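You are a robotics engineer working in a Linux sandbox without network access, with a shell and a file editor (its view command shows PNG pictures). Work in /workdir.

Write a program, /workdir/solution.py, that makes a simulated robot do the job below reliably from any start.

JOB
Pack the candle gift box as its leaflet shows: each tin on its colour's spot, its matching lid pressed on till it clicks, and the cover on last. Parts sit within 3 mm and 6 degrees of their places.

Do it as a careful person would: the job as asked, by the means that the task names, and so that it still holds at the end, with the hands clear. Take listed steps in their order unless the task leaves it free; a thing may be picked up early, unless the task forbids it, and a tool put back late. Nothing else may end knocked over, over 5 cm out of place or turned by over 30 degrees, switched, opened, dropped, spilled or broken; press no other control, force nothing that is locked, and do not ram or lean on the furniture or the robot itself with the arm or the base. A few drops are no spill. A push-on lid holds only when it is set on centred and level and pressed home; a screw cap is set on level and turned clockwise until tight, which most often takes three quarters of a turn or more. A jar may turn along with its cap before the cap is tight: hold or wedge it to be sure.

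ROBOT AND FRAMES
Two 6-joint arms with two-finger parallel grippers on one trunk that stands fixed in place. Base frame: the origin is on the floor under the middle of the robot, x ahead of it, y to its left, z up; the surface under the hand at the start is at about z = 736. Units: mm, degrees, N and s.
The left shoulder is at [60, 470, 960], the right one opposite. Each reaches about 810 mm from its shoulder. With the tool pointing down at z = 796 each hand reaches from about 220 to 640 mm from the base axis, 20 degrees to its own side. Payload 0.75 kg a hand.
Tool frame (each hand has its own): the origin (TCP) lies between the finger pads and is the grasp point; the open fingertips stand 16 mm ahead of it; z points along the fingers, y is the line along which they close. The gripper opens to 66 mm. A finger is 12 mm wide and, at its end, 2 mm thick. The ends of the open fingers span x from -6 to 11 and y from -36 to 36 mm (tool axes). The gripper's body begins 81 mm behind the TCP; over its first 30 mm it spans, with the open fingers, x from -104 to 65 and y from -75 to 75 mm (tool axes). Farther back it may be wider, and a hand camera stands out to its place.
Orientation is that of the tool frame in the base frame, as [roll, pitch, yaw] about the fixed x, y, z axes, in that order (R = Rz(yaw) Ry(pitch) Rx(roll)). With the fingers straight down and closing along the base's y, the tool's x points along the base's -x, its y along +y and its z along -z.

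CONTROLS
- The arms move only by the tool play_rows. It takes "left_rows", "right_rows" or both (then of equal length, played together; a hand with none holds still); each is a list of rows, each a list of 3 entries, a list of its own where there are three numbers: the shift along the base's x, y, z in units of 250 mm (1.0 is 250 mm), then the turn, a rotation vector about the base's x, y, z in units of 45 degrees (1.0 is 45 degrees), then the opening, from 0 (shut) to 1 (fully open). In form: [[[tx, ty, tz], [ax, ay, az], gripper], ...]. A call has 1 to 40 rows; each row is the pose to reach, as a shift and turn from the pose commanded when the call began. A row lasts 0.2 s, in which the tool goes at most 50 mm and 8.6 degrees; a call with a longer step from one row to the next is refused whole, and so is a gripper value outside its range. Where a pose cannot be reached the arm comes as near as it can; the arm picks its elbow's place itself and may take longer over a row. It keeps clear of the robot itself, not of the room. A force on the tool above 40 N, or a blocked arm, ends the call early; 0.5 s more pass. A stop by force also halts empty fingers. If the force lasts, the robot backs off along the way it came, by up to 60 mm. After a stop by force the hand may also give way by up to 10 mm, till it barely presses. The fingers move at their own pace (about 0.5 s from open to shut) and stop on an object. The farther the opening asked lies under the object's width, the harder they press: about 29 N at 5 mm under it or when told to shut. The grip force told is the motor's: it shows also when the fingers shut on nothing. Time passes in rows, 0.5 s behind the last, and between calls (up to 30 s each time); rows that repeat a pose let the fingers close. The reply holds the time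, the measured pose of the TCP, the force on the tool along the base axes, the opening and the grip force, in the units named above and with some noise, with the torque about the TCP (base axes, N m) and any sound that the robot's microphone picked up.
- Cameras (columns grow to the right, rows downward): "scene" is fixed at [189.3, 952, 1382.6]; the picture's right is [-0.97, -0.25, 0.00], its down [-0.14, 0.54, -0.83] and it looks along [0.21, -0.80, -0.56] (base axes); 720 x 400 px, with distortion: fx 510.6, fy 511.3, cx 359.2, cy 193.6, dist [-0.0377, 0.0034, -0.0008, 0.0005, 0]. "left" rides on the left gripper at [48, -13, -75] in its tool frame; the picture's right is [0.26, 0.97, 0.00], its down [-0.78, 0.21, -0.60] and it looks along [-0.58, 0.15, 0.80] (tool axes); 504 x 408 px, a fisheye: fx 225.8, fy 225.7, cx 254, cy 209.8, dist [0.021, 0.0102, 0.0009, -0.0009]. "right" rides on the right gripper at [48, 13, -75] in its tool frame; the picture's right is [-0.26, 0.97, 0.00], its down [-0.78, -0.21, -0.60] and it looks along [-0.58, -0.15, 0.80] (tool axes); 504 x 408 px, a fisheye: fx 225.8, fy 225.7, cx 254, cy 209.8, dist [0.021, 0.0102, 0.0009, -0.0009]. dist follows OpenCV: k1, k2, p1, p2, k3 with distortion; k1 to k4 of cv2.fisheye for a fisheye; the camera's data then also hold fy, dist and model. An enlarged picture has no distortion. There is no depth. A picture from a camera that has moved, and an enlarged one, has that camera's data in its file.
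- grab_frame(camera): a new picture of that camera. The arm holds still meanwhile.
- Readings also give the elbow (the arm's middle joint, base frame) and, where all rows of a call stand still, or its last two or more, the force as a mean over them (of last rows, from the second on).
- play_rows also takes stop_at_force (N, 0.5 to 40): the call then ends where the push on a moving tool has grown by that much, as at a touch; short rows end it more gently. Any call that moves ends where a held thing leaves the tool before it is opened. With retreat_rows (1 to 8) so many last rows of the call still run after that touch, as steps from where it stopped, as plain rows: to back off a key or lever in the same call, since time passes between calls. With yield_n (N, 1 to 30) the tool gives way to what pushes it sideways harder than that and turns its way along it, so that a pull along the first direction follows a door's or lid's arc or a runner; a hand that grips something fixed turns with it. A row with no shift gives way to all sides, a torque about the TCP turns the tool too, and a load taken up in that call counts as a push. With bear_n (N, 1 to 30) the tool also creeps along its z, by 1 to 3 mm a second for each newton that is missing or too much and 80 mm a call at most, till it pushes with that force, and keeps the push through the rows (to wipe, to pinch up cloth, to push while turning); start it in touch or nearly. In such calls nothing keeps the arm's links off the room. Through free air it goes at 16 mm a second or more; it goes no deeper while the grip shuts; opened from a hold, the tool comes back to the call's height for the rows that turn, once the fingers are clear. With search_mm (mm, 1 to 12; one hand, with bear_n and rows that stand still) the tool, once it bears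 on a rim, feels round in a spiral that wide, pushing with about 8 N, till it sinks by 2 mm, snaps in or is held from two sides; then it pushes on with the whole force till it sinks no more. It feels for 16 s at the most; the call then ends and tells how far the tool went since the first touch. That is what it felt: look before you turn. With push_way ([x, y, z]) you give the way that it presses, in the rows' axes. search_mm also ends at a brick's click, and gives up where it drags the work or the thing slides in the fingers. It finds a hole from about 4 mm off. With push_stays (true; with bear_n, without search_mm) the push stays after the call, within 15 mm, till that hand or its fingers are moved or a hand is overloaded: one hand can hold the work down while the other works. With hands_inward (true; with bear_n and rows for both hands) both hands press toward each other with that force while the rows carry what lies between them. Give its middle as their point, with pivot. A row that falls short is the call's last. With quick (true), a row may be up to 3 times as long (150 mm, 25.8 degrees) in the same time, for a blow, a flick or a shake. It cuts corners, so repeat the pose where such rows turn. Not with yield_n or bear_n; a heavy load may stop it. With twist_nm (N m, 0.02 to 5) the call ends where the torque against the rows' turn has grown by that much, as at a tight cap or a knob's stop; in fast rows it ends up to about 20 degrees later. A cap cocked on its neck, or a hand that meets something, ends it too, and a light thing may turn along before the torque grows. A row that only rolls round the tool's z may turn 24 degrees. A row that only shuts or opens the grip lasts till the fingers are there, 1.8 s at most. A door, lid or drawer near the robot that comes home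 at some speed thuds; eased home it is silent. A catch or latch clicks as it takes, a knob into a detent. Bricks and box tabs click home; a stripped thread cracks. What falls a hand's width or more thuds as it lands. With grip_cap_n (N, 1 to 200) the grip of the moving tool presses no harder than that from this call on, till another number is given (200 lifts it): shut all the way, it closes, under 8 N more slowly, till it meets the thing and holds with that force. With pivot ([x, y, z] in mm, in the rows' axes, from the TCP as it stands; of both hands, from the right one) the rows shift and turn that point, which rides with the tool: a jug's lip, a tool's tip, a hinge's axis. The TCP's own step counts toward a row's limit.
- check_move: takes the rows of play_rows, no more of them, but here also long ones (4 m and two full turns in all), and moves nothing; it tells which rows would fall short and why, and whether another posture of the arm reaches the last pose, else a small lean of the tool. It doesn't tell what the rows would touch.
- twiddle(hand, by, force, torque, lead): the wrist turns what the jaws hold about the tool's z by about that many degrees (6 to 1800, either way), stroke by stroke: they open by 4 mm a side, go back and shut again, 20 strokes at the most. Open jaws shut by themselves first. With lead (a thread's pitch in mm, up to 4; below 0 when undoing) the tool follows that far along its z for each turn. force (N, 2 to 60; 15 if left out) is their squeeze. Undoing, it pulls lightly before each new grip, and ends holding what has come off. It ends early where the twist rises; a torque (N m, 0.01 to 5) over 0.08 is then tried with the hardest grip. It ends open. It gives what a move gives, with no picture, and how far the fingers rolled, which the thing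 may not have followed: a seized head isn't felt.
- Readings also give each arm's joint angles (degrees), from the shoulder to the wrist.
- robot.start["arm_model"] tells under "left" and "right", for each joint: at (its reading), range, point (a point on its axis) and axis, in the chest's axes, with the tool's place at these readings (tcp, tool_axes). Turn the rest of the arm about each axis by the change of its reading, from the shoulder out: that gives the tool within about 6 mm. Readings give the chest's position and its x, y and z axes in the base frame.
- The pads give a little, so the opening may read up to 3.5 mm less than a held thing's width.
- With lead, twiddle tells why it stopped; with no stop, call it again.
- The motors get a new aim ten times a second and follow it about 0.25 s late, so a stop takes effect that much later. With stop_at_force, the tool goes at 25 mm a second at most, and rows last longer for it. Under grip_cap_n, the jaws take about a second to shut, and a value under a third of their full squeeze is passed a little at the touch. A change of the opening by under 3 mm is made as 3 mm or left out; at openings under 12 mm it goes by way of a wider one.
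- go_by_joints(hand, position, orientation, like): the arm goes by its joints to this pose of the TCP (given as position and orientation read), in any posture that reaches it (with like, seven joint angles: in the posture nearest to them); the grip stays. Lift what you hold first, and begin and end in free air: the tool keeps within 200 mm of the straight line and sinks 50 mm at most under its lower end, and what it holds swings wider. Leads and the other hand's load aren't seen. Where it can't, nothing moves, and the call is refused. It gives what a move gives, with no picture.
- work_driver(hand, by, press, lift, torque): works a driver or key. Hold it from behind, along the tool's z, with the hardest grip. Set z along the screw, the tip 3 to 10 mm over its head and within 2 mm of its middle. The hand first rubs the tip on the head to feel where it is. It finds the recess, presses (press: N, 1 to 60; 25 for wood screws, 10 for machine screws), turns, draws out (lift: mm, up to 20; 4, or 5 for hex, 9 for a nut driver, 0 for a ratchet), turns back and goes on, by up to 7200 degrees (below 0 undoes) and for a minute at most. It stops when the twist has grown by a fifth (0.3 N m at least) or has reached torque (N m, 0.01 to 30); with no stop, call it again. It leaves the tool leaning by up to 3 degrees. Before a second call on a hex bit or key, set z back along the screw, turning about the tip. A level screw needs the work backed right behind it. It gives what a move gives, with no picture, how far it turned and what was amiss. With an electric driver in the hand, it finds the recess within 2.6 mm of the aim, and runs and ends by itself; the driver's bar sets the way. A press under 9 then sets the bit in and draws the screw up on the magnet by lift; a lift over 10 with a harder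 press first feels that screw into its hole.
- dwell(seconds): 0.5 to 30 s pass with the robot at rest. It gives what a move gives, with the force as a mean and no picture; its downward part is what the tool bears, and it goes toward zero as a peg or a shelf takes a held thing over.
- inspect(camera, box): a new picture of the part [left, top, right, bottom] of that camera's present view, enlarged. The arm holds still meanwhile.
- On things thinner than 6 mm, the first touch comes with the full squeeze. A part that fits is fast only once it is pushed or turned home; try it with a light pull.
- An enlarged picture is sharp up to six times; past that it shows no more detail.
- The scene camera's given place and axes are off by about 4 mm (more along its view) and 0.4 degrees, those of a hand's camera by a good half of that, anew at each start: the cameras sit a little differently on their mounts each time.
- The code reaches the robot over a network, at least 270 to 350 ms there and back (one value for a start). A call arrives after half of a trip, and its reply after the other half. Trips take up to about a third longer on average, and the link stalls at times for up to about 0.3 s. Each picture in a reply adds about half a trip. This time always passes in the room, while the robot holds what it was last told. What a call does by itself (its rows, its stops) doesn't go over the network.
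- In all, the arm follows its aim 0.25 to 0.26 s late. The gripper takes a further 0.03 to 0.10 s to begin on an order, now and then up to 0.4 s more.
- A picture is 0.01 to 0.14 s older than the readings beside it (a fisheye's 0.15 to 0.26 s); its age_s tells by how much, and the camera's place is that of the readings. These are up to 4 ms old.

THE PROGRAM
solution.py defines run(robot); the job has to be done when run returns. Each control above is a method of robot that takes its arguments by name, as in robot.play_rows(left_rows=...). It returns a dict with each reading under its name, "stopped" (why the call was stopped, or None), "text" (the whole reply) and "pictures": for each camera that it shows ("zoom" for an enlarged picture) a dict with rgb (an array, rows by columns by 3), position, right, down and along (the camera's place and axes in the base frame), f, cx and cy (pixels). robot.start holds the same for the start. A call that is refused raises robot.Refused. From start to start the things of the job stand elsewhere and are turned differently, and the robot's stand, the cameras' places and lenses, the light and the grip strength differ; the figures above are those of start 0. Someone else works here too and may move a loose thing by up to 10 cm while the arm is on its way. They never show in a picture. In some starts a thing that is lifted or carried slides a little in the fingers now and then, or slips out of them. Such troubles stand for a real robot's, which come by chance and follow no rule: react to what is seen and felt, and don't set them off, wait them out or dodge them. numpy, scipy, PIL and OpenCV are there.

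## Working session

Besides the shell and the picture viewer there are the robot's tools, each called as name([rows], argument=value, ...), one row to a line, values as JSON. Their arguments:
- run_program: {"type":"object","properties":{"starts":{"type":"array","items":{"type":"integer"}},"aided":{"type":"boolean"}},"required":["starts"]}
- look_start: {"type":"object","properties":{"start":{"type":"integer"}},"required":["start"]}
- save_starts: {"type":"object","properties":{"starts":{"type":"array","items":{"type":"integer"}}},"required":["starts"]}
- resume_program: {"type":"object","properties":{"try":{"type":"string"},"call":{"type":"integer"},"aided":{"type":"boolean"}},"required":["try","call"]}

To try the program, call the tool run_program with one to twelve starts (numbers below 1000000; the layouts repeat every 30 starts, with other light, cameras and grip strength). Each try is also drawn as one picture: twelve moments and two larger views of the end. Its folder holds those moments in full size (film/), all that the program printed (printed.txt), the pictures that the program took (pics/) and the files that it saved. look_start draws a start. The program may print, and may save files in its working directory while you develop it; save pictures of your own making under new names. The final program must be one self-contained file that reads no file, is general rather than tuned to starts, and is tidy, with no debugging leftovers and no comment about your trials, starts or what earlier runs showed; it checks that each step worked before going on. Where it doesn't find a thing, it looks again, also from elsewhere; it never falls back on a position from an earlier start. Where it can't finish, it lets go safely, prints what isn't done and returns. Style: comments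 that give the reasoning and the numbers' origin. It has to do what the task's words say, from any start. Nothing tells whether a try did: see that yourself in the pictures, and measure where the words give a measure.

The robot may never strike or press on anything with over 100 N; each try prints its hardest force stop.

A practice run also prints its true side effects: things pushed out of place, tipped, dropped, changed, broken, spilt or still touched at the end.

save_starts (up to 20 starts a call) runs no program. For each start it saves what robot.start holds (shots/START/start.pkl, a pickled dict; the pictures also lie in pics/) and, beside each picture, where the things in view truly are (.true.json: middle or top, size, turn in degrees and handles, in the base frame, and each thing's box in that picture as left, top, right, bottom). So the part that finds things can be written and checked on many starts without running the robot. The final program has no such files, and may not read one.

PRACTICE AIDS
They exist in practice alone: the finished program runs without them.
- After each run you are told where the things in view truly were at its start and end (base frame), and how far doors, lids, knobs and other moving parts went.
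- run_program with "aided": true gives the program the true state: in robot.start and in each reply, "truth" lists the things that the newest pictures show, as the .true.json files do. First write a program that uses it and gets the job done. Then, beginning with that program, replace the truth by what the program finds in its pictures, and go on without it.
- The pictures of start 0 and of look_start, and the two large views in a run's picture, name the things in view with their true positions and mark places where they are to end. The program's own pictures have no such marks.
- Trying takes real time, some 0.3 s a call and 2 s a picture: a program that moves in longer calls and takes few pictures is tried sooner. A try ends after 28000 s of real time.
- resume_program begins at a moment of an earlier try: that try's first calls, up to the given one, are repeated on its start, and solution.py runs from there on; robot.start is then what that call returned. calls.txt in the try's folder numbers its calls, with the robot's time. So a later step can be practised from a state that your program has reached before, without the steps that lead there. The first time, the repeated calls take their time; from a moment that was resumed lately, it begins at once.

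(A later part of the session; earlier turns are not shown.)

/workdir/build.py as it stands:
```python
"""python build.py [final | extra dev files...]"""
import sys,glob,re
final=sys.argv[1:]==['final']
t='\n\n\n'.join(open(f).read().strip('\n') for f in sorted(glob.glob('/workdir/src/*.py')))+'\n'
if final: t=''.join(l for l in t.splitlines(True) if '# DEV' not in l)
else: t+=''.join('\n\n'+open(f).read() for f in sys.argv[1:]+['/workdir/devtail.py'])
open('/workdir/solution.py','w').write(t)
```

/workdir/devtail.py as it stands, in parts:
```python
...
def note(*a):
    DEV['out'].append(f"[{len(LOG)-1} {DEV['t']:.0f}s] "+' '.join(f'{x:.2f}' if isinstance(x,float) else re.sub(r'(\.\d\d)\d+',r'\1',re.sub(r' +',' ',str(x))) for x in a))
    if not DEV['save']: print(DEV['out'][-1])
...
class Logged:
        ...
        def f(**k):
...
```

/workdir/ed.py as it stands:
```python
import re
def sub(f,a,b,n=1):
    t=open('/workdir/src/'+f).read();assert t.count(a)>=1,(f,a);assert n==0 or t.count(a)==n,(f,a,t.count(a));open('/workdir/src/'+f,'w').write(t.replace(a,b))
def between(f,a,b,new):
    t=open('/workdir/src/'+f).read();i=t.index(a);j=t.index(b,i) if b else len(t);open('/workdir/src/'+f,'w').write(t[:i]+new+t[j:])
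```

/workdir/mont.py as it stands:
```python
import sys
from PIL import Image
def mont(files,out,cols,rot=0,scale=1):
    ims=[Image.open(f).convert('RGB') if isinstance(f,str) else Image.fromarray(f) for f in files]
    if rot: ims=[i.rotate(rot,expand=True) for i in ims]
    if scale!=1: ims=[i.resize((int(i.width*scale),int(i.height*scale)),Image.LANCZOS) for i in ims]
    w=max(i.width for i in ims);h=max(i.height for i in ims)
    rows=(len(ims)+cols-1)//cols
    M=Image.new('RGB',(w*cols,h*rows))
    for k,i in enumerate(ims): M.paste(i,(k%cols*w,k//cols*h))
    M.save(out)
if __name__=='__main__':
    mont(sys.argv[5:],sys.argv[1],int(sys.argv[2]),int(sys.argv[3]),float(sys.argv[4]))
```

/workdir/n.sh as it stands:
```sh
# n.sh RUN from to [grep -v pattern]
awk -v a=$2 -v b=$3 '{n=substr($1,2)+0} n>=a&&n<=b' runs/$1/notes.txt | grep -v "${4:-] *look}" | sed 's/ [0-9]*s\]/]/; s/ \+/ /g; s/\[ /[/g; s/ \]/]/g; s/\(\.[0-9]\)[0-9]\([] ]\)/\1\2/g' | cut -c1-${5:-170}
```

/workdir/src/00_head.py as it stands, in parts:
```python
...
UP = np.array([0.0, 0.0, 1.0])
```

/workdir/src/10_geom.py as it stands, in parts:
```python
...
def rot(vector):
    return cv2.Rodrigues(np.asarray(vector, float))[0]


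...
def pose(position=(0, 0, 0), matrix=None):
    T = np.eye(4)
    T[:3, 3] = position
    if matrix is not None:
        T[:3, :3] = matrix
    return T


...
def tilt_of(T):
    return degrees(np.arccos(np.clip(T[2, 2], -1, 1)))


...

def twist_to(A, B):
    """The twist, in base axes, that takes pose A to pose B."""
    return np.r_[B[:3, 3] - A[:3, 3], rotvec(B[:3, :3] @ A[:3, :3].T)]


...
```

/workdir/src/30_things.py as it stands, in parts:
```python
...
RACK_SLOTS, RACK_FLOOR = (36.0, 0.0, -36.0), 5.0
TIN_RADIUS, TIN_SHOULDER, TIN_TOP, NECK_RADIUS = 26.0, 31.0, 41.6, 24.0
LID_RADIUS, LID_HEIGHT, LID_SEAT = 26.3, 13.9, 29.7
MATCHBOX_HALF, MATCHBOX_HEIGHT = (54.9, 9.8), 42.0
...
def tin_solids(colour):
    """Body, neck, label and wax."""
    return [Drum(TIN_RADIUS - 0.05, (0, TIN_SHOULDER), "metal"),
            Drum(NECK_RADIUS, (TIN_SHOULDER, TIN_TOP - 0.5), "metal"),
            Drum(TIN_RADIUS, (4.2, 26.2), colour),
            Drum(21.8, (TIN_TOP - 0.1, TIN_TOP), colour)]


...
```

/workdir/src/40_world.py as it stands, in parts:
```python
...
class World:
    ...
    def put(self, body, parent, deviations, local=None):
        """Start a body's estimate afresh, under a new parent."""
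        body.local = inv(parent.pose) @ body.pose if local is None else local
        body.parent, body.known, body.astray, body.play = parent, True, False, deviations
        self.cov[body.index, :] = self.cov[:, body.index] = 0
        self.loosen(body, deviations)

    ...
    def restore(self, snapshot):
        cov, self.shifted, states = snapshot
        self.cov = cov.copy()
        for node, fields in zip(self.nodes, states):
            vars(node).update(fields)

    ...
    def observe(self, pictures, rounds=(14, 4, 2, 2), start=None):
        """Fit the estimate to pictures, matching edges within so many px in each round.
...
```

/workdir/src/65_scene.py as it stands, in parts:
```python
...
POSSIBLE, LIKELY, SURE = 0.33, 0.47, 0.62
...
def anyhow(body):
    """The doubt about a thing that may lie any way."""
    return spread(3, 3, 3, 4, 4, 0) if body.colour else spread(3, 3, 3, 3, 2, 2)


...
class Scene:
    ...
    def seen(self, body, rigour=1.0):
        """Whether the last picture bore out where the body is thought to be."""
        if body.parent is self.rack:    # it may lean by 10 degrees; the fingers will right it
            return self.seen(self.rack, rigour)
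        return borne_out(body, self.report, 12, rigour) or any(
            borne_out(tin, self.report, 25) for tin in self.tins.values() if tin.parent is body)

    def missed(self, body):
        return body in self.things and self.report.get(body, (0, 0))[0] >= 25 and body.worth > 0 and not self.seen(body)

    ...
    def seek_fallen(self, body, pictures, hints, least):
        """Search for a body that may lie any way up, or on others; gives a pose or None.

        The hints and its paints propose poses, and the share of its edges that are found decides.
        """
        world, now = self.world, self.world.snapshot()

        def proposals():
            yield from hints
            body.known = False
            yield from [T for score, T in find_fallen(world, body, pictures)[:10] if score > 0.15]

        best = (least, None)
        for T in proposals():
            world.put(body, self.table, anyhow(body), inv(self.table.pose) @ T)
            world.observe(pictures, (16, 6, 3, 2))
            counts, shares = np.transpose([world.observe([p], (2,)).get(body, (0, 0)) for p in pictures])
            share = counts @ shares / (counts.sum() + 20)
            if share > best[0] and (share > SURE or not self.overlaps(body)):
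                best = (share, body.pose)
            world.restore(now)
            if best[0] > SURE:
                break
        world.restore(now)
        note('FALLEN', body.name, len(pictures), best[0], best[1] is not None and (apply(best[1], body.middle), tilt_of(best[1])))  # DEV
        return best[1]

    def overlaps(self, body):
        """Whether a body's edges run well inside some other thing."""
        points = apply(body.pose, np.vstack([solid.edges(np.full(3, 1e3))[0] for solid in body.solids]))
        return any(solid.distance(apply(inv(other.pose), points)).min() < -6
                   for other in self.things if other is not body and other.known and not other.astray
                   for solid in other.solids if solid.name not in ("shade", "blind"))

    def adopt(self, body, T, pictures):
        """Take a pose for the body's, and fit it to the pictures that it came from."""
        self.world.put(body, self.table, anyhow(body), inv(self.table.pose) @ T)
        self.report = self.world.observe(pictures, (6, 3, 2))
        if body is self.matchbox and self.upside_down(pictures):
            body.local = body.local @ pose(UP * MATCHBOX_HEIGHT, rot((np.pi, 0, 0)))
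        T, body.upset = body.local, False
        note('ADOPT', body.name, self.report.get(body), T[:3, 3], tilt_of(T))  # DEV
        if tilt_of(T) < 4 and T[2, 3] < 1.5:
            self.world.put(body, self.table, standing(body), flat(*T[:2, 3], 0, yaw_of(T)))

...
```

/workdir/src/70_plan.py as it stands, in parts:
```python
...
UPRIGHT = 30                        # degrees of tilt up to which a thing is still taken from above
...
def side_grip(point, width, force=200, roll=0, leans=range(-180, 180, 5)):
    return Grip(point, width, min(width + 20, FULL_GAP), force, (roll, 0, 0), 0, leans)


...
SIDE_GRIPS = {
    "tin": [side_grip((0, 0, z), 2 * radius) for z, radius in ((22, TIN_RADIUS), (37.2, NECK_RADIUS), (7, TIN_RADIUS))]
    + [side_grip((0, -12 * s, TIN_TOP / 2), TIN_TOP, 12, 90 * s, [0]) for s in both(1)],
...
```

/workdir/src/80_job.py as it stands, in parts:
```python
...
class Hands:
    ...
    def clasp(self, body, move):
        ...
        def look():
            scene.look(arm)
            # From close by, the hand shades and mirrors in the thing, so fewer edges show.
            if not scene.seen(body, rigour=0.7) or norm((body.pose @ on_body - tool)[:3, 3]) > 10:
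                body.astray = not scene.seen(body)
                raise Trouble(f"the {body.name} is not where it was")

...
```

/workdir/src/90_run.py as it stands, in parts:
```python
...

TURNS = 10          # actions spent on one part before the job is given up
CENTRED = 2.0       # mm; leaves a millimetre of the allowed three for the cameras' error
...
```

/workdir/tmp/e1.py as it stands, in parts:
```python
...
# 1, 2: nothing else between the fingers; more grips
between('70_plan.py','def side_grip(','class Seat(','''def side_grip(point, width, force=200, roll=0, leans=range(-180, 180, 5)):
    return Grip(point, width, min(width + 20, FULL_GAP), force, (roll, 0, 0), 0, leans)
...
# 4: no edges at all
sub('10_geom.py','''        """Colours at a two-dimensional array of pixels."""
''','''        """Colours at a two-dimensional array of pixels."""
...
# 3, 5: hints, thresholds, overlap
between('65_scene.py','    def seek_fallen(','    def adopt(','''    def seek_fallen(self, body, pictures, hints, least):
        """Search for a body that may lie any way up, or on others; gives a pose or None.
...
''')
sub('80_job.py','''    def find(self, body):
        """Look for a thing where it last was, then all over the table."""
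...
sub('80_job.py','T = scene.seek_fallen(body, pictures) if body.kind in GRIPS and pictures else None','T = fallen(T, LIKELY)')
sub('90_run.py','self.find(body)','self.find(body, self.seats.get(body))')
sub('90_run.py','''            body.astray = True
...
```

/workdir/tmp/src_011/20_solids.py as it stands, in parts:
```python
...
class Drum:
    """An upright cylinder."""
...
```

```bash
cd /workdir && bash n.sh 021_start30 295 490 '] *\(look\|settle\|own\|down\|gauge\|FIND\|FALLEN\|REFIT\|TEXT\)' 130 | head -50; echo; bash n.sh 021_start46 180 352 '] *\(look\|own\|down\|gauge\|FALLEN\|REFIT\|TEXT\)' 130 | head -70
```

```text
[300] ADOPT blue lid (46, 0.97) [401.9 12.3 -0.0] 2.73
[300] MOVE yellow tin 0.3 table 90
[307] gripped yellow tin 41.3 [-0.3 -0.4 1.4 -0.1 0.1 -0.0] [0.6 1. 3.3]
[319] placed yellow tin [3.4 0.3 0.5]
[327] ADOPT yellow tin (42, 0.85) [469.7 -103.7 26.8] 89.33
[327] MOVE yellow tin 14.7 table 0
[333] gripped yellow tin 0.0 [-0.3 -1. 0.5 -0.2 -0.0 -0.0] [-1.4 -0.4 0.6]
[333] TROUBLE the fingers did not close well on the yellow tin
[343] ADOPT yellow tin (45, 0.88) [462.6 -108.6 26.4] 89.53
[343] MOVE yellow tin 15.1 table 0
[351] gripped yellow tin 0.0 [-0.5 -0.5 -0.0 0.1 0.3 -0.0] [-7.2 -2.7 1.8]
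[351] TROUBLE the fingers did not close well on the yellow tin
[361] ADOPT yellow tin (45, 0.91) [461.8 -107.9 26.4] 89.41
[361] MOVE yellow tin 15.4 table 0
[369] gripped yellow tin 0.0 [0.1 -0.7 -0.4 -0.1 0.2 -0.2] [-2.7 -0.9 1.7]
[369] TROUBLE the fingers did not close well on the yellow tin
[379] ADOPT yellow tin (43, 0.89) [460.3 -106.2 26.1] 89.32
[379] MOVE yellow tin 15.8 table 0
[385] gripped yellow tin 0.0 [-1.2 -1.0 0.4 -0.3 0.0 0.0] [-2.4 -1.3 0.6]
[385] TROUBLE the fingers did not close well on the yellow tin
[395] ADOPT yellow tin (45, 0.91) [459.9 -105.7 26.1] 89.09
[395] MOVE yellow tin 2.4 table 90
[403] gripped yellow tin 41.3 [0.4 -0.2 2.2 0.0 -0.5 -0.4] [-1.2 -0.1 2.6]
[412] shove 0.5 [4. 3.8 1.8]
[417] placed yellow tin [7.5 1.2 1.1]
[425] ADOPT yellow tin (44, 0.90) [470.6 -58.3 26.5] 88.39
[425] MOVE yellow tin 2.9 table 90
[437] gripped yellow tin 41.3 [1.9 1.0 4.8 0.1 -0.1 -0.2] [-3.9 -2.8 1.4]
[446] shove 0.3 [4.2 3.4 0.3]
[451] placed yellow tin [2.2 0.1 1.1]
[459] ADOPT yellow tin (75, 0.93) [509.3 -91.6 27.2] 90.92
[459] MOVE yellow tin 15.6 table 0
[475] gripped yellow tin 46.5 [-1.9 -1.5 -2.6 -0.5 0.5 0.2] [-2. -4.8 0.9]
[488] placed yellow tin [2.2 0. 0.]

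[186] ADOPT blue tin (47, 0.78) [463.8 112.8 59.9] 94.49
[186] MOVE blue tin 2.7 table 90
[191] settle 0 [-0.8 0.9 -5.1 -0.0 -0.0 -0.3]
[192] settle 1 [-0.1 -0.9 2.4 -0.3 -0.2 0.1]
[193] settle 0 [-1.0 0.4 -1.1 0.1 0.0 0.1]
[194] gripped blue tin 46.5 [-1.4 0.9 -0.7 0.4 0.2 0.0] [3.5 -3.7 7.4]
[199] settle 0 [3.6 -2.6 -1.5 0.4 0.3 -0.0]
[200] settle 1 [3.9 -2.7 2.4 -0.1 -0.1 -0.2]
[201] settle 2 [0.9 -1.5 0.6 -0.1 -0.0 0.1]
[207] placed blue tin [0.5 -1.1 1.4]
[207] FIND blue tin [280.5 260.1 766.7]
[231] ADOPT blue tin (44, 0.80) [277.5 269.5 24.7] 90.17
[231] MOVE blue tin 6.7 table 90
[235] settle 0 [1.2 -0.9 1.1 0.0 -0.5 -0.3]
[236] settle 0 [-3.8 2.2 -2.1 0.8 0.4 -0.9]
[237] settle 1 [0.9 0.0 0.4 0.1 -0.1 -0.0]
[238] gripped blue tin 0.0 [0.8 -0.9 1.1 0.1 -0.1 -0.4] [1.4 -0.5 0.7]
[238] TROUBLE the fingers did not close well on the blue tin
[240] FIND blue tin [277.9 248.8 766.9]
[248] ADOPT blue tin (50, 0.78) [324.6 284.3 26.7] 88.65
[248] MOVE blue tin 15.0 table 0
[252] settle 0 [-1.5 0.2 -2.8 0.0 0.5 0.2]
[253] settle 0 [-0.3 -0.2 0.3 -0.2 -0.0 -0.0]
[254] gripped blue tin 50.8 [-0.5 0.1 0.4 -0.1 0.0 -0.1] [-2.5 2.8 1.6]
[259] settle 0 [-2.4 2.3 -9.4 0.5 0.0 0.3]
[260] settle 1 [-2.6 3.7 -9.1 0.4 1.0 0.0]
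[260] TROUBLE something is in the left hand's way
[266] settle 0 [0.1 1.4 -9.1 0.5 0.2 -0.0]
[267] settle 1 [-0.2 4.2 -8.6 0.5 1.0 0.3]
[267] TROUBLE something is in the left hand's way
[273] settle 0 [-2.2 0.1 -9.2 0.2 0.0 -0.0]
[274] settle 1 [-2.8 1.7 -8.9 0.4 1.0 -0.1]
[274] TROUBLE something is in the left hand's way
[279] FIND blue tin [368.6 -51.0 773.5]
[329] TROUBLE the blue tin is nowhere to be seen
[329] FIND blue tin [368.1 -50.9 774.7]
[343] ADOPT blue tin (28, 0.75) [368.0 -50.4 41.3] 179.26
[343] MOVE blue tin 12.7 table 90
[345] TROUBLE the blue tin is not where it was
[345] FIND blue tin [367.8 -50.4 762.4]
[347] MOVE blue tin 12.4 table 90
[349] TROUBLE the blue tin is not where it was
[349] FIND blue tin [368.1 -50.3 762.2]
[351] MOVE blue tin 12.5 table 90
```

```bash
cd /workdir && cat ov.py && bash n.sh 021_start30 327 352 'XXX' 190 && python ov.py 021_start30 331 347
```

```text
import sys,pickle,cv2
from mont import mont
O=pickle.load(open(f'runs/{sys.argv[1]}/ov.pkl','rb'));k=[min(O,key=lambda i:abs(i-int(a))) for a in sys.argv[2:]];print(k)
n=len(k);mont([cv2.imdecode(O[i],1)[...,::-1].copy() for i in k],'tmp/v.png',1 if n==1 else 2 if n<5 else 3,scale=1 if n==1 else .75 if n<5 else .55)
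[327] look right 0.1s jump [-0.5 0.6 -0.2 -0. -0. -0.] err [-4.7 2.8] spread 1.1 dz -1.2 missed []
[327] FALLEN yellow tin 3 0.6 (array([484.41, -118.41, 760.0]), 89.30)
[327] ADOPT yellow tin (42, 0.85) [469.7 -103.7 26.8] 89.33
[327] MOVE yellow tin 14.7 table 0
[329] look right 0.2s jump [-0. -1.2 -0.4 0.1 -0.1 0.] err [-4.8 2.9] spread 11.6 dz -1.0 missed []
[331] look right 0.1s jump [0.1 0.2 0.2 0. 0. -0.] err [-4.7 3.1] spread 11.7 dz -0.9 missed []
[331] settle 0 [0.5 -0.0 -0.1 0.1 0.0 0.0]
[332] settle 0 [1.0 0.2 0.1 0.1 -0.1 -0.1]
[333] gripped yellow tin 0.0 [-0.3 -1. 0.5 -0.2 -0.0 -0.0] [-1.4 -0.4 0.6]
[333] TROUBLE the fingers did not close well on the yellow tin
[335] FIND yellow tin [484.7 -117.9 760.0]
[337] REFIT 2 [('yellow tin', (45, 0.14), (47, 0.89))]
[337] look right 0.5s jump [-0.8 0.1 -0.1 -0. -0.1 -0.1] err [-4.6 2.9] spread 11.3 dz -0.9 missed []
[337] FALLEN yellow tin 1 0.6 (array([477.34, -123.36, 759.8]), 89.67)
[339] look right 0.2s jump [-0.5 0.6 -0.2 0.1 0. 0.1] err [-4.9 3.4] spread 12.2 dz -0.9 missed []
[341] look right 0.5s jump [-0.3 -1.2 0.1 -0. -0. -0.] err [-4.8 3.2] spread 11.9 dz -0.9 missed [('orange lid', 27, 0.56)]
[343] look right 0.1s jump [-0.3 0.5 -0.1 -0. -0. -0.] err [-4.7 2.8] spread 11.5 dz -0.9 missed []
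[343] FALLEN yellow tin 3 0.6 (array([477.42, -123.3 , 759.7]), 89.57)
[343] ADOPT yellow tin (45, 0.88) [462.6 -108.6 26.4] 89.53
[343] MOVE yellow tin 15.1 table 0
[345] look right 0.1s jump [0.1 -0.7 0. 0.1 -0.1 0.] err [-4.7 3.] spread 11.4 dz -0.8 missed []
[347] look right 0.1s jump [-0.2 0.1 -0.1 -0. 0.1 0.] err [-4.6 3.] spread 11.4 dz -0.8 missed []
[347] settle 0 [-0.8 0.2 -0.6 -0.3 0.1 -0.4]
[348] settle 0 [-1.1 -0.1 -2.4 -0.0 0.1 0.0]
[349] settle 1 [-2.5 2.5 -0.4 0.1 0.0 0.0]
[350] settle 2 [-0.0 -0.2 -0.5 0.1 0.2 -0.0]
[351] gripped yellow tin 0.0 [-0.5 -0.5 -0.0 0.1 0.3 -0.0] [-7.2 -2.7 1.8]
[351] TROUBLE the fingers did not close well on the yellow tin
[331, 347]
```

View /workdir/tmp/v.png

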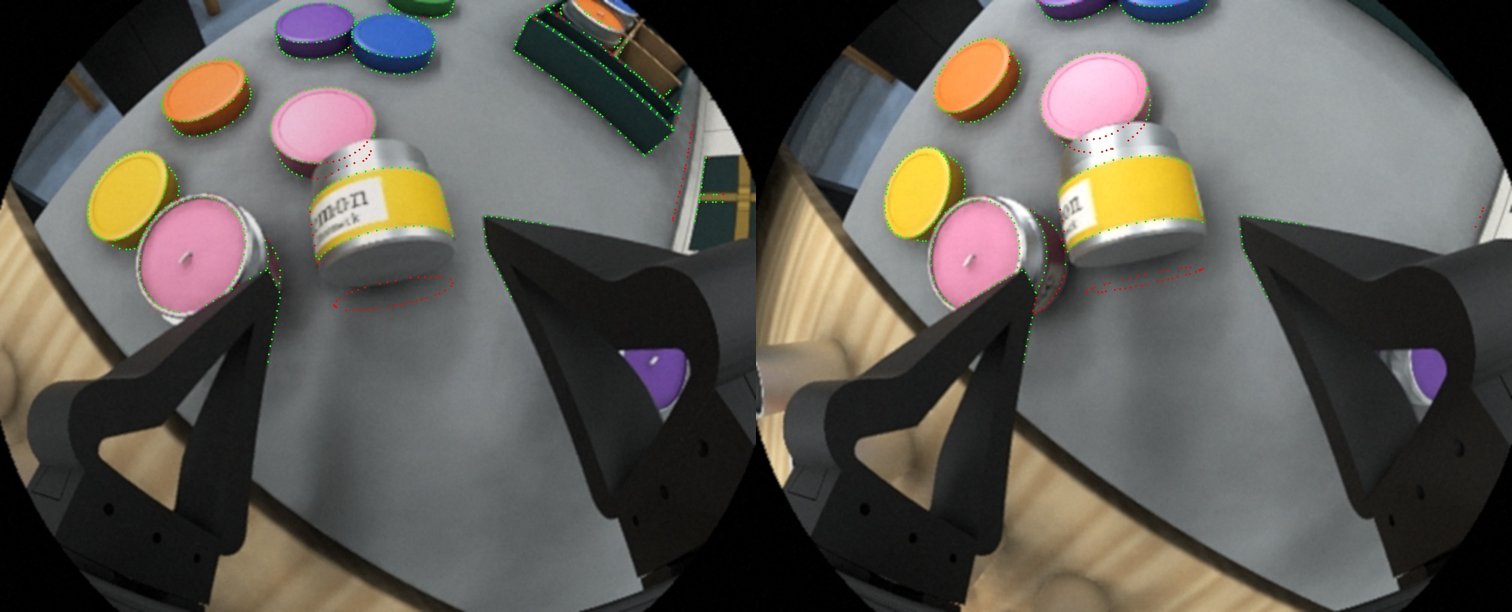

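```bash
cd /workdir && cat > tmp/e2.py <<'EOF'
import sys;sys.path.insert(0,'/workdir')
from ed import *
between('65_scene.py','        best = (least, None)\n','        note(\'FALLEN\'','''        def fit(T):
            world.put(body, self.table, anyhow(body), inv(self.table.pose) @ T)
            world.observe(pictures, (16, 6, 3, 2))
            counts, shares = np.transpose([world.observe([p], (2,)).get(body, (0, 0)) for p in pictures])
            share, T = counts @ shares / (counts.sum() + 20), body.pose
            possible = share > SURE or not self.overlaps(body)
            world.restore(now)
            return share * possible, T

        best = (least, None)
        for proposal in proposals():
            fits = [fit(proposal)]
            if body.kind == "tin" and fits[0][0] > POSSIBLE:    # its label fits either way up
                fits.append(fit(fits[0][1] @ upended(np.mean(LABEL))))
            note('  fits', [round(f[0], 2) for f in fits])  # DEV
            best = max(best, *fits, key=lambda each: each[0])
            if best[0] > SURE:
                break
        world.restore(now)
''')
sub('65_scene.py','body.local @ pose(UP * MATCHBOX_HEIGHT, rot((np.pi, 0, 0)))','body.local @ upended(MATCHBOX_HEIGHT / 2)')
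sub('10_geom.py','''def twist_to(''','''def upended(height):
    """A half turn about a level line at this height."""
    return pose(UP * 2 * height, rot((np.pi, 0, 0)))


def twist_to(''')
sub('30_things.py','Drum(TIN_RADIUS, (4.2, 26.2), colour)','Drum(TIN_RADIUS, LABEL, colour)')
sub('30_things.py','TIN_RADIUS, TIN_SHOULDER, TIN_TOP, NECK_RADIUS = 26.0, 31.0, 41.6, 24.0','TIN_RADIUS, TIN_SHOULDER, TIN_TOP, NECK_RADIUS, LABEL = 26.0, 31.0, 41.6, 24.0, (4.2, 26.2)')
sub('70_plan.py','''[side_grip((0, 0, z), 2 * radius) for z, radius in ((22, TIN_RADIUS), (37.2, NECK_RADIUS), (7, TIN_RADIUS))]''','''[side_grip((0, 0, 22), 2 * TIN_RADIUS), side_grip((0, 0, 37.2), 2 * NECK_RADIUS)]''')
sub('80_job.py','''            if not scene.seen(body, rigour=0.7) or norm(''','''            if not scene.seen(body, 0.7 if tilt_of(body.pose) < UPRIGHT else 0.4) or norm(''')
sub('80_job.py','''            if not scene.seen(body, 0.7 if tilt_of(body.pose) < UPRIGHT else 0.4) or norm((body.pose @ on_body - tool)[:3, 3]) > 10:''','''            rigour = 0.7 if tilt_of(body.pose) < UPRIGHT else 0.4
            if not scene.seen(body, rigour) or norm((body.pose @ on_body - tool)[:3, 3]) > 10:''')
EOF
python tmp/e2.py; bash n.sh 021_start46 343 346 'XXX' 200; bash n.sh 021_start46 279 300 '] *look' 130 | head; bash n.sh 021_start30 290 301 '] *look' 130;  python ov.py 021_start46 281 345; grep -n "green tin" runs/021_start30/notes.txt | tail -5 | cut -c1-200
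```

```text
[343] look right 0.9s jump [-0.9 -0.1 -0. 0. 0. -0.] err [-4.2 0.1] spread 1.0 dz 0.1 missed [('blue tin', 67, 0.22)]
[343] FALLEN blue tin 3 0.5 (array([367.86, -50.4 , 762.5]), 179.18)
[343] ADOPT blue tin (28, 0.75) [368.0 -50.4 41.3] 179.26
[343] MOVE blue tin 12.7 table 90
[345] look right 0.2s jump [0.5 -1.2 -1. -0.1 -0. -0.1] err [-4.2 -0.] spread 0.6 dz -0.1 missed []
[345] TROUBLE the blue tin is not where it was
[345] FIND blue tin [367.8 -50.4 762.4]
[279] FIND blue tin [368.6 -51.0 773.5]
[282] FALLEN blue tin 1 0.3 (array([366.16, -52.29, 772.0]), 178.55)
[288] FALLEN blue tin 3 0.4 False
[290] FALLEN blue tin 1 0.4 (array([368.53, -49.62, 761.8]), 178.48)
[296] FALLEN blue tin 3 0.4 False
[298] FALLEN blue tin 1 0.3 False
[291] FALLEN yellow tin 3 0.6 (array([458.18, -43.23, 759.2]), 90.79)
[291] ADOPT yellow tin (56, 0.71) [473.1 -57.7 26.9] 90.90
[291] FIND blue lid [401.8 12.4 739.6]
[294] FALLEN blue lid 1 0.6 (array([401.89, 12.46, 739.3]), 2.93)
[300] FALLEN blue lid 3 0.8 (array([401.78, 12.56, 739.5]), 2.83)
[300] ADOPT blue lid (46, 0.97) [401.9 12.3 -0.0] 2.73
[300] MOVE yellow tin 0.3 table 90
[282, 345]
239:[221 418s] placed green tin [2.71 0. 0. ]
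240:[221 418s] PLAN green tin 1.64 ('left', 27, 'box', array([509.42, 259.74]), 0)
241:[221 418s] MOVE green tin 1.64 box 0
251:[233 445s] gripped green tin 46.50 [-1.42 -0.33 0.03 -0.05 0.06 -0.17] [-0.4 3.5 3.8]
267:[247 467s] placed green tin [1.03 0. 0. ]
```

View /workdir/tmp/v.png

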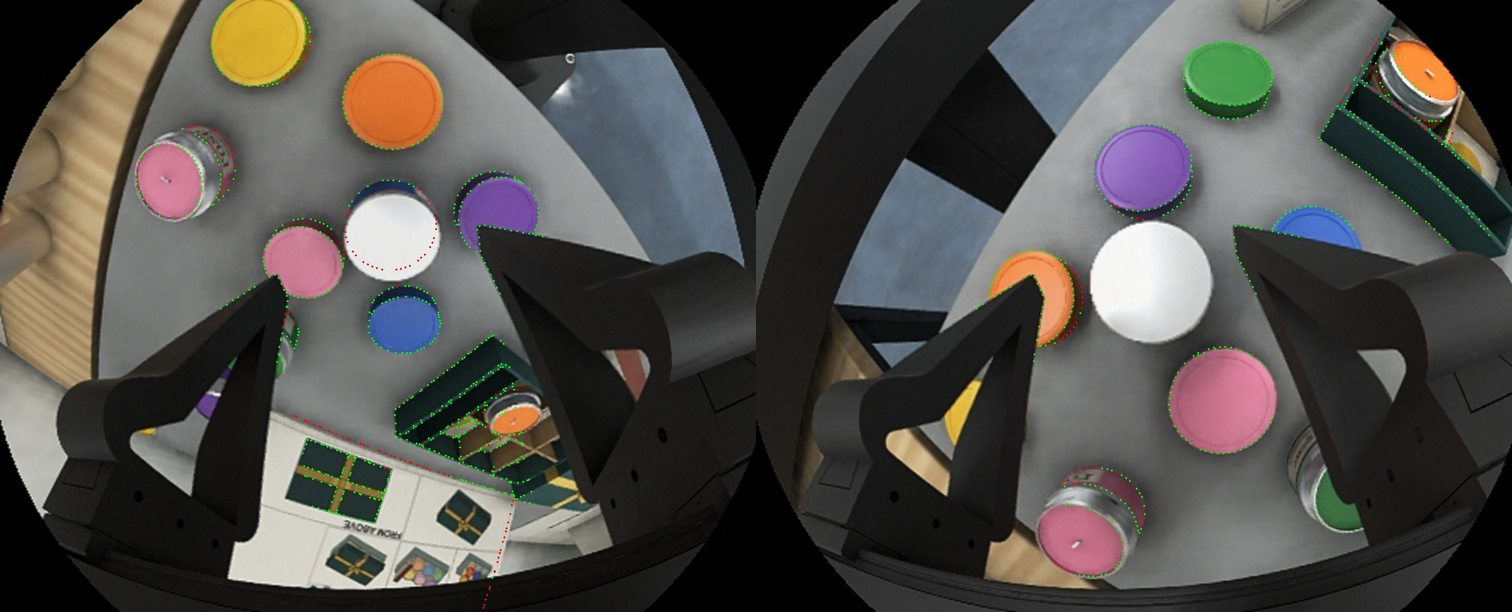

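```bash
cd /workdir && cat > tmp/e3.py <<'EOF'
import sys;sys.path.insert(0,'/workdir')
from ed import *
sub('80_job.py','''            rigour = 0.7 if tilt_of(body.pose) < UPRIGHT else 0.4
            if not scene.seen(body, rigour) or norm((body.pose @ on_body - tool)[:3, 3]) > 10:''','''            # One that has fallen over may show nothing but bare metal, which tells nothing.
            there = scene.seen(body, rigour=0.7) or tilt_of(body.pose) > UPRIGHT and not scene.missed(body)
            if not there or norm((body.pose @ on_body - tool)[:3, 3]) > 10:''')
sub('90_run.py','TURNS = 10 ','TURNS = 12 ')
EOF
python tmp/e3.py; python build.py
```

```text
(no output)
```

run_program(starts=[61,62,64,65,67,68,69,77], aided=true)

```text
start 61: the program ran to its end; ended at 1332 s after 720 calls; force stops 0; side effects: none; picture: runs/022_start61/film.png
truly, at the start (base frame, mm): teal gift box middle [499.0, 121.0, 747.0], turned -93.0 degrees; long divider middle [406.0, 379.0, 749.0], turned -98.0 degrees; short divider middle [370.0, 384.0, 749.0], turned -98.0 degrees; short divider middle [334.0, 389.0, 749.0], turned -98.0 degrees; purple candle tin middle [618.0, -133.0, 751.0], turned -146.0 degrees; pink candle tin middle [396.0, -206.0, 751.0], turned -116.0 degrees; yellow candle tin middle [616.0, -227.0, 751.0], turned -92.0 degrees; green candle tin middle [505.0, -126.0, 751.0], turned -81.0 degrees; blue candle tin middle [509.0, -44.0, 751.0], turned -63.0 degrees; orange candle tin middle [485.0, -218.0, 751.0], turned -51.0 degrees; long matchbox middle [383.0, 191.0, 751.0], turned -68.0 degrees; teal box cover middle [514.0, 376.0, 759.0], turned -92.0 degrees; purple tin lid middle [304.0, -20.0, 737.0], turned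 -100.0 degrees; pink tin lid middle [401.0, -113.0, 737.0], turned -90.0 degrees; yellow tin lid middle [305.0, -188.0, 737.0], turned -97.0 degrees; green tin lid middle [386.0, 69.0, 737.0], turned -101.0 degrees
truly, at the end (base frame, mm): teal gift box middle [498.0, 122.0, 747.0], turned -93.0 degrees; teal box cover middle [498.0, 121.0, 774.0], turned -93.0 degrees; mould tube middle [287.0, -351.0, 765.0], turned -93.0 degrees; mould tube middle [365.0, -355.0, 765.0], turned -93.0 degrees; red tip plug middle [283.0, -430.0, 742.0], turned -93.0 degrees; red tip plug middle [361.0, -434.0, 742.0], turned -93.0 degrees; divider rack middle [367.0, 385.0, 737.0], turned -97.0 degrees; mould tube middle [443.0, -359.0, 765.0], turned -93.0 degrees; brass wing nut middle [261.0, -567.0, 741.0], turned -81.0 degrees; red tip plug middle [439.0, -438.0, 742.0], turned -93.0 degrees; mould tube middle [521.0, -363.0, 765.0], turned -93.0 degrees; mould stand middle [348.0, -641.0, 787.0], turned -93.0 degrees; red tip plug middle [517.0, -442.0, 742.0], turned -93.0 degrees; pouring plate middle [472.0, -648.0, 747.0], turned -93.0 degrees; plate rest middle [472.0, -648.0, 736.0], turned -93.0 degrees; mould leaflet middle [651.0, -657.0, 863.0], turned -93.0 degrees
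The gift box is packed.
TRUE 15 [('green lid', (1.8, 0)), ('short divider0', (1.8, 0)), ('pink lid', (1.7, 0))] tilt 0
{'BLOCKED': 1, 'CENTRE': 0, 'FIND': 4, 'REFIT': 1, 'DRAW': 0}

start 62: the program ran to its end; ended at 1315 s after 726 calls; force stops 0; side effects: none; picture: runs/022_start62/film.png
truly, at the start (base frame, mm): teal gift box middle [459.0, 147.0, 760.0], turned -94.0 degrees; long divider middle [371.0, 426.0, 763.0], turned -90.0 degrees; short divider middle [335.0, 426.0, 763.0], turned -90.0 degrees; short divider middle [299.0, 426.0, 763.0], turned -90.0 degrees; purple candle tin middle [552.0, -107.0, 765.0], turned -132.0 degrees; pink candle tin middle [378.0, -186.0, 765.0], turned -118.0 degrees; yellow candle tin middle [648.0, -174.0, 765.0], turned -73.0 degrees; green candle tin middle [468.0, -105.0, 765.0], turned -81.0 degrees; blue candle tin middle [489.0, -20.0, 765.0], turned -52.0 degrees; orange candle tin middle [472.0, -192.0, 765.0], turned -39.0 degrees; long matchbox middle [335.0, 194.0, 765.0], turned -98.0 degrees; teal box cover middle [484.0, 402.0, 772.0], turned -86.0 degrees; purple tin lid middle [295.0, -10.0, 751.0], turned -89.0 degrees; pink tin lid middle [372.0, -88.0, 751.0], turned -89.0 degrees; yellow tin lid middle [289.0, -187.0, 751.0], turned -94.0 degrees; green tin lid middle [284.0, 91.0, 751.0], turned -100.0 degrees
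truly, at the end (base frame, mm): teal gift box middle [459.0, 146.0, 760.0], turned -94.0 degrees; teal box cover middle [459.0, 145.0, 788.0], turned -95.0 degrees; mould tube middle [277.0, -334.0, 779.0], turned -92.0 degrees; red tip plug middle [275.0, -413.0, 755.0], turned -92.0 degrees; mould tube middle [355.0, -336.0, 779.0], turned -92.0 degrees; red tip plug middle [353.0, -415.0, 755.0], turned -92.0 degrees; divider rack middle [332.0, 426.0, 750.0], turned -90.0 degrees; mould tube middle [433.0, -338.0, 779.0], turned -92.0 degrees; brass wing nut middle [256.0, -550.0, 755.0], turned -80.0 degrees; red tip plug middle [431.0, -417.0, 755.0], turned -92.0 degrees; blue candle middle [277.0, 631.0, 804.0], turned -92.0 degrees; yellow candle middle [322.0, 630.0, 804.0], turned -92.0 degrees; mould stand middle [344.0, -623.0, 801.0], turned -92.0 degrees; mould tube middle [511.0, -340.0, 779.0], turned -92.0 degrees; red tip plug middle [509.0, -419.0, 755.0], turned -92.0 degrees; candle rack middle [278.0, 659.0, 754.0], turned -92.0 degrees
Setback: the yellow tin is not where it was
The gift box is packed.
TRUE 15 [('pink tin', (1.8, 0)), ('pink lid', (1.8, 0)), ('orange tin', (1.6, 0))] tilt 0
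{'BLOCKED': 0, 'CENTRE': 1, 'FIND': 4, 'REFIT': 0, 'DRAW': 0}

start 64: the program ran to its end; ended at 1219 s after 649 calls; force stops 0; side effects: none; picture: runs/022_start64/film.png
truly, at the start (base frame, mm): teal gift box middle [442.0, 198.0, 763.0], turned -102.0 degrees; long divider middle [331.0, 451.0, 765.0], turned -87.0 degrees; short divider middle [295.0, 449.0, 765.0], turned -87.0 degrees; short divider middle [259.0, 447.0, 765.0], turned -87.0 degrees; purple candle tin middle [567.0, -62.0, 767.0], turned -128.0 degrees; pink candle tin middle [402.0, -151.0, 767.0], turned -111.0 degrees; yellow candle tin middle [596.0, -144.0, 767.0], turned -88.0 degrees; green candle tin middle [483.0, -65.0, 767.0], turned -77.0 degrees; blue candle tin middle [504.0, 24.0, 767.0], turned -57.0 degrees; orange candle tin middle [517.0, -153.0, 767.0], turned -39.0 degrees; long matchbox middle [310.0, 265.0, 767.0], turned -100.0 degrees; teal box cover middle [478.0, 448.0, 775.0], turned -90.0 degrees; purple tin lid middle [301.0, 19.0, 753.0], turned -106.0 degrees; pink tin lid middle [396.0, -64.0, 753.0], turned -93.0 degrees; yellow tin lid middle [303.0, -144.0, 753.0], turned -81.0 degrees; green tin lid middle [291.0, 109.0, 753.0], turned -100.0 degrees
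truly, at the end (base frame, mm): teal gift box middle [444.0, 197.0, 763.0], turned -102.0 degrees; teal box cover middle [444.0, 196.0, 790.0], turned -102.0 degrees; red tip plug middle [309.0, -384.0, 757.0], turned -88.0 degrees; divider rack middle [291.0, 449.0, 753.0], turned -86.0 degrees; mould tube middle [306.0, -305.0, 781.0], turned -88.0 degrees; brass wing nut middle [299.0, -522.0, 757.0], turned -76.0 degrees; red tip plug middle [387.0, -381.0, 757.0], turned -88.0 degrees; mould tube middle [384.0, -302.0, 781.0], turned -88.0 degrees; red tip plug middle [465.0, -378.0, 757.0], turned -88.0 degrees; yellow candle middle [292.0, 660.0, 806.0], turned -88.0 degrees; blue candle middle [246.0, 659.0, 806.0], turned -88.0 degrees; mould tube middle [462.0, -299.0, 781.0], turned -88.0 degrees; mould stand middle [391.0, -589.0, 803.0], turned -88.0 degrees; red candle middle [200.0, 657.0, 806.0], turned -88.0 degrees; green candle middle [154.0, 655.0, 806.0], turned -88.0 degrees; candle rack middle [246.0, 687.0, 756.0], turned -88.0 degrees
Setback: the blue lid is not where it was
The gift box is packed.
TRUE 16 [('short divider1', (1.7, 0)), ('purple tin', (1.5, 0)), ('purple lid', (1.5, 0))] tilt 0
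{'BLOCKED': 0, 'CENTRE': 0, 'FIND': 4, 'REFIT': 2, 'DRAW': 0}

start 65: the program ran to its end; ended at 1511 s after 783 calls; force stops 0; side effects: none; picture: runs/022_start65/film.png
truly, at the start (base frame, mm): teal gift box middle [539.0, 166.0, 751.0], turned -89.0 degrees; long divider middle [403.0, 417.0, 754.0], turned -88.0 degrees; short divider middle [367.0, 415.0, 754.0], turned -88.0 degrees; short divider middle [331.0, 413.0, 754.0], turned -88.0 degrees; purple candle tin middle [619.0, -80.0, 755.0], turned -130.0 degrees; pink candle tin middle [434.0, -167.0, 755.0], turned -112.0 degrees; yellow candle tin middle [626.0, -171.0, 755.0], turned -81.0 degrees; green candle tin middle [520.0, -86.0, 755.0], turned -80.0 degrees; blue candle tin middle [519.0, -6.0, 755.0], turned -65.0 degrees; orange candle tin middle [523.0, -175.0, 755.0], turned -43.0 degrees; long matchbox middle [373.0, 210.0, 756.0], turned -88.0 degrees; teal box cover middle [519.0, 414.0, 763.0], turned -95.0 degrees; purple tin lid middle [332.0, -9.0, 742.0], turned -87.0 degrees; pink tin lid middle [434.0, -81.0, 742.0], turned -87.0 degrees; yellow tin lid middle [341.0, -171.0, 742.0], turned -95.0 degrees; green tin lid middle [349.0, 84.0, 742.0], turned -61.0 degrees
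truly, at the end (base frame, mm): teal gift box middle [540.0, 165.0, 751.0], turned -89.0 degrees; teal box cover middle [540.0, 164.0, 778.0], turned -89.0 degrees; mould tube middle [333.0, -318.0, 770.0], turned -91.0 degrees; red tip plug middle [332.0, -397.0, 746.0], turned -91.0 degrees; divider rack middle [364.0, 415.0, 741.0], turned -87.0 degrees; brass wing nut middle [316.0, -535.0, 745.0], turned -79.0 degrees; mould tube middle [411.0, -319.0, 770.0], turned -91.0 degrees; red tip plug middle [410.0, -398.0, 746.0], turned -91.0 degrees; blue candle middle [316.0, 647.0, 795.0], turned -91.0 degrees; red candle middle [270.0, 647.0, 795.0], turned -91.0 degrees; yellow candle middle [362.0, 646.0, 795.0], turned -91.0 degrees; green candle middle [224.0, 648.0, 795.0], turned -91.0 degrees; mould tube middle [489.0, -320.0, 770.0], turned -91.0 degrees; red tip plug middle [488.0, -399.0, 746.0], turned -91.0 degrees; mould stand middle [405.0, -606.0, 791.0], turned -91.0 degrees; candle rack middle [318.0, 675.0, 745.0], turned -91.0 degrees
Setback: the box is not where it was
The gift box is packed.
TRUE 15 [('yellow tin', (2.2, 0)), ('yellow lid', (2.0, 0)), ('purple tin', (1.5, 0))] tilt 0
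{'BLOCKED': 1, 'CENTRE': 1, 'FIND': 2, 'REFIT': 2, 'DRAW': 0}

start 67: the program ran to its end; ended at 1508 s after 774 calls; force stops 0; side effects: none; picture: runs/022_start67/film.png
truly, at the start (base frame, mm): teal gift box middle [510.0, 176.0, 764.0], turned -86.0 degrees; long divider middle [367.0, 416.0, 766.0], turned -87.0 degrees; short divider middle [331.0, 413.0, 766.0], turned -87.0 degrees; short divider middle [295.0, 411.0, 766.0], turned -87.0 degrees; purple candle tin middle [587.0, -75.0, 768.0], turned -129.0 degrees; pink candle tin middle [415.0, -148.0, 768.0], turned -90.0 degrees; yellow candle tin middle [691.0, -83.0, 768.0], turned -106.0 degrees; green candle tin middle [503.0, -76.0, 768.0], turned -78.0 degrees; blue candle tin middle [493.0, 12.0, 768.0], turned -68.0 degrees; orange candle tin middle [506.0, -164.0, 768.0], turned -41.0 degrees; long matchbox middle [314.0, 228.0, 768.0], turned -63.0 degrees; teal box cover middle [470.0, 419.0, 776.0], turned -90.0 degrees; purple tin lid middle [310.0, 13.0, 754.0], turned -79.0 degrees; pink tin lid middle [420.0, -67.0, 754.0], turned -90.0 degrees; yellow tin lid middle [343.0, -181.0, 754.0], turned -87.0 degrees; green tin lid middle [368.0, 105.0, 754.0], turned -65.0 degrees
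truly, at the end (base frame, mm): teal gift box middle [510.0, 176.0, 764.0], turned -86.0 degrees; teal box cover middle [509.0, 175.0, 791.0], turned -86.0 degrees; mould tube middle [322.0, -313.0, 782.0], turned -89.0 degrees; red tip plug middle [323.0, -392.0, 759.0], turned -89.0 degrees; divider rack middle [331.0, 414.0, 754.0], turned -86.0 degrees; mould tube middle [400.0, -312.0, 782.0], turned -89.0 degrees; brass wing nut middle [310.0, -531.0, 758.0], turned -77.0 degrees; red tip plug middle [401.0, -391.0, 759.0], turned -89.0 degrees; mould tube middle [478.0, -311.0, 782.0], turned -89.0 degrees; red tip plug middle [479.0, -390.0, 759.0], turned -89.0 degrees; mould stand middle [402.0, -599.0, 804.0], turned -89.0 degrees; candle rack middle [281.0, 679.0, 757.0], turned -89.0 degrees; mould tube middle [556.0, -309.0, 782.0], turned -89.0 degrees; red tip plug middle [557.0, -388.0, 759.0], turned -89.0 degrees; pouring plate middle [527.0, -597.0, 764.0], turned -89.0 degrees; plate rest middle [527.0, -597.0, 753.0], turned -89.0 degrees
Setback: the yellow lid is not where it was
The gift box is packed.
TRUE 15 [('purple lid', (1.7, 0)), ('green lid', (1.7, 0)), ('purple tin', (1.4, 0))] tilt 0
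{'BLOCKED': 2, 'CENTRE': 0, 'FIND': 2, 'REFIT': 2, 'DRAW': 0}

start 68: the program ran to its end; ended at 1158 s after 608 calls; force stops 0; side effects: none; picture: runs/022_start68/film.png
truly, at the start (base frame, mm): teal gift box middle [440.0, 207.0, 762.0], turned -84.0 degrees; long divider middle [351.0, 430.0, 765.0], turned -93.0 degrees; short divider middle [315.0, 432.0, 765.0], turned -93.0 degrees; short divider middle [279.0, 434.0, 765.0], turned -93.0 degrees; purple candle tin middle [591.0, -32.0, 767.0], turned -128.0 degrees; pink candle tin middle [412.0, -134.0, 767.0], turned -108.0 degrees; yellow candle tin middle [605.0, -129.0, 767.0], turned -96.0 degrees; green candle tin middle [488.0, -43.0, 767.0], turned -74.0 degrees; blue candle tin middle [482.0, 46.0, 767.0], turned -46.0 degrees; orange candle tin middle [496.0, -127.0, 767.0], turned -40.0 degrees; long matchbox middle [330.0, 220.0, 767.0], turned -81.0 degrees; teal box cover middle [460.0, 470.0, 774.0], turned -85.0 degrees; purple tin lid middle [315.0, 38.0, 753.0], turned -81.0 degrees; pink tin lid middle [399.0, -52.0, 753.0], turned -80.0 degrees; yellow tin lid middle [324.0, -132.0, 753.0], turned -91.0 degrees; green tin lid middle [322.0, 112.0, 753.0], turned -89.0 degrees
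truly, at the end (base frame, mm): teal gift box middle [440.0, 208.0, 762.0], turned -83.0 degrees; teal box cover middle [440.0, 209.0, 790.0], turned -83.0 degrees; divider rack middle [314.0, 432.0, 752.0], turned -93.0 degrees; red tip plug middle [331.0, -371.0, 757.0], turned -85.0 degrees; mould tube middle [324.0, -292.0, 781.0], turned -85.0 degrees; brass wing nut middle [327.0, -510.0, 757.0], turned -73.0 degrees; red tip plug middle [408.0, -364.0, 757.0], turned -85.0 degrees; mould tube middle [402.0, -286.0, 781.0], turned -85.0 degrees; yellow candle middle [262.0, 671.0, 806.0], turned -85.0 degrees; mould stand middle [423.0, -572.0, 803.0], turned -85.0 degrees; blue candle middle [216.0, 667.0, 806.0], turned -85.0 degrees; red tip plug middle [486.0, -358.0, 757.0], turned -85.0 degrees; mould tube middle [479.0, -279.0, 781.0], turned -85.0 degrees; red candle middle [170.0, 663.0, 806.0], turned -85.0 degrees; green candle middle [124.0, 659.0, 806.0], turned -85.0 degrees; candle rack middle [215.0, 695.0, 756.0], turned -85.0 degrees
Setback: the orange tin is not where it was
The gift box is packed.
TRUE 15 [('yellow tin', (1.8, 0)), ('yellow lid', (1.8, 0)), ('green tin', (1.6, 0))] tilt 0
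{'BLOCKED': 0, 'CENTRE': 0, 'FIND': 3, 'REFIT': 3, 'DRAW': 0}

start 69: the program ran to its end; ended at 1922 s after 972 calls; force stops 0; side effects: none; picture: runs/022_start69/film.png
truly, at the start (base frame, mm): teal gift box middle [455.0, 134.0, 754.0], turned -89.0 degrees; long divider middle [429.0, 381.0, 756.0], turned -89.0 degrees; short divider middle [393.0, 380.0, 756.0], turned -89.0 degrees; short divider middle [357.0, 379.0, 756.0], turned -89.0 degrees; purple candle tin middle [575.0, -120.0, 758.0], turned -133.0 degrees; pink candle tin middle [400.0, -189.0, 758.0], turned -110.0 degrees; yellow candle tin middle [599.0, -210.0, 758.0], turned -110.0 degrees; green candle tin middle [480.0, -110.0, 758.0], turned -90.0 degrees; blue candle tin middle [505.0, -31.0, 758.0], turned -61.0 degrees; orange candle tin middle [508.0, -204.0, 758.0], turned -49.0 degrees; long matchbox middle [356.0, 193.0, 758.0], turned -84.0 degrees; teal box cover middle [531.0, 397.0, 766.0], turned -93.0 degrees; purple tin lid middle [324.0, -27.0, 744.0], turned -80.0 degrees; pink tin lid middle [396.0, -99.0, 744.0], turned -89.0 degrees; yellow tin lid middle [293.0, -185.0, 744.0], turned -98.0 degrees; green tin lid middle [305.0, 84.0, 744.0], turned -96.0 degrees
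truly, at the end (base frame, mm): teal gift box middle [454.0, 135.0, 754.0], turned -89.0 degrees; teal box cover middle [454.0, 134.0, 781.0], turned 92.0 degrees; mould tube middle [295.0, -341.0, 772.0], turned -93.0 degrees; red tip plug middle [291.0, -420.0, 748.0], turned -93.0 degrees; mould tube middle [373.0, -344.0, 772.0], turned -93.0 degrees; red tip plug middle [369.0, -423.0, 748.0], turned -93.0 degrees; divider rack middle [392.0, 380.0, 744.0], turned -88.0 degrees; brass wing nut middle [270.0, -557.0, 748.0], turned -81.0 degrees; mould tube middle [451.0, -348.0, 772.0], turned -93.0 degrees; red tip plug middle [447.0, -427.0, 748.0], turned -93.0 degrees; mould stand middle [356.0, -631.0, 794.0], turned -93.0 degrees; mould tube middle [529.0, -352.0, 772.0], turned -93.0 degrees; red tip plug middle [525.0, -431.0, 748.0], turned -93.0 degrees; pouring plate middle [481.0, -637.0, 754.0], turned -93.0 degrees; plate rest middle [481.0, -637.0, 743.0], turned -93.0 degrees; mould leaflet middle [659.0, -646.0, 870.0], turned -93.0 degrees
Setback: stopped in row 7 (right hand): the held thing left the tool
Setback: the box is not where it was
Setback: the box is not where it was
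Setback: stopped in row 4 (left hand): the held thing left the tool
The gift box is packed.
TRUE 15 [('yellow lid', (2.2, 0)), ('orange tin', (2.1, 0)), ('yellow tin', (2.0, 0))] tilt 0
{'BLOCKED': 0, 'CENTRE': 3, 'FIND': 8, 'REFIT': 2, 'DRAW': 0}

start 77: the program ran to its end; ended at 1364 s after 708 calls; force stops 0; side effects: none; picture: runs/022_start77/film.png
truly, at the start (base frame, mm): teal gift box middle [564.0, -6.0, 764.0], turned -80.0 degrees; long divider middle [493.0, 239.0, 766.0], turned -85.0 degrees; short divider middle [457.0, 236.0, 766.0], turned -85.0 degrees; short divider middle [421.0, 233.0, 766.0], turned -85.0 degrees; purple candle tin middle [709.0, -243.0, 768.0], turned -125.0 degrees; pink candle tin middle [549.0, -341.0, 768.0], turned -108.0 degrees; yellow candle tin middle [770.0, -322.0, 768.0], turned -80.0 degrees; green candle tin middle [626.0, -250.0, 768.0], turned -74.0 degrees; blue candle tin middle [618.0, -166.0, 768.0], turned -57.0 degrees; orange candle tin middle [643.0, -334.0, 768.0], turned -36.0 degrees; long matchbox middle [433.0, 58.0, 768.0], turned -87.0 degrees; teal box cover middle [597.0, 263.0, 776.0], turned -85.0 degrees; purple tin lid middle [456.0, -184.0, 754.0], turned -90.0 degrees; pink tin lid middle [533.0, -261.0, 754.0], turned -84.0 degrees; yellow tin lid middle [474.0, -361.0, 754.0], turned -85.0 degrees; green tin lid middle [430.0, -52.0, 754.0], turned -77.0 degrees
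truly, at the end (base frame, mm): teal gift box middle [538.0, -3.0, 764.0], turned -79.0 degrees; teal box cover middle [538.0, -3.0, 791.0], turned -79.0 degrees; green candle middle [261.0, 453.0, 807.0], turned -85.0 degrees; red candle middle [307.0, 456.0, 807.0], turned -85.0 degrees; blue candle middle [353.0, 460.0, 807.0], turned -85.0 degrees; yellow candle middle [399.0, 464.0, 807.0], turned -85.0 degrees; brass candle cup middle [257.0, 508.0, 768.0], turned -85.0 degrees; brass candle cup middle [302.0, 512.0, 768.0], turned -85.0 degrees; brass candle cup middle [348.0, 516.0, 768.0], turned -85.0 degrees; candle rack middle [352.0, 488.0, 757.0], turned -85.0 degrees; brass candle cup middle [394.0, 520.0, 768.0], turned -85.0 degrees; mould tube middle [461.0, -499.0, 782.0], turned -85.0 degrees; toadstool stem middle [447.0, 525.0, 786.0], turned -85.0 degrees; mould tube middle [539.0, -492.0, 782.0], turned -85.0 degrees; red tip plug middle [468.0, -578.0, 758.0], turned -85.0 degrees; toadstool hat middle [215.0, 677.0, 759.0], turned -85.0 degrees
The gift box is packed.
TRUE 15 [('green lid', (1.6, 0)), ('purple lid', (1.3, 0)), ('green tin', (1.2, 0))] tilt 0
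{'BLOCKED': 4, 'CENTRE': 0, 'FIND': 2, 'REFIT': 2, 'DRAW': 1}
```

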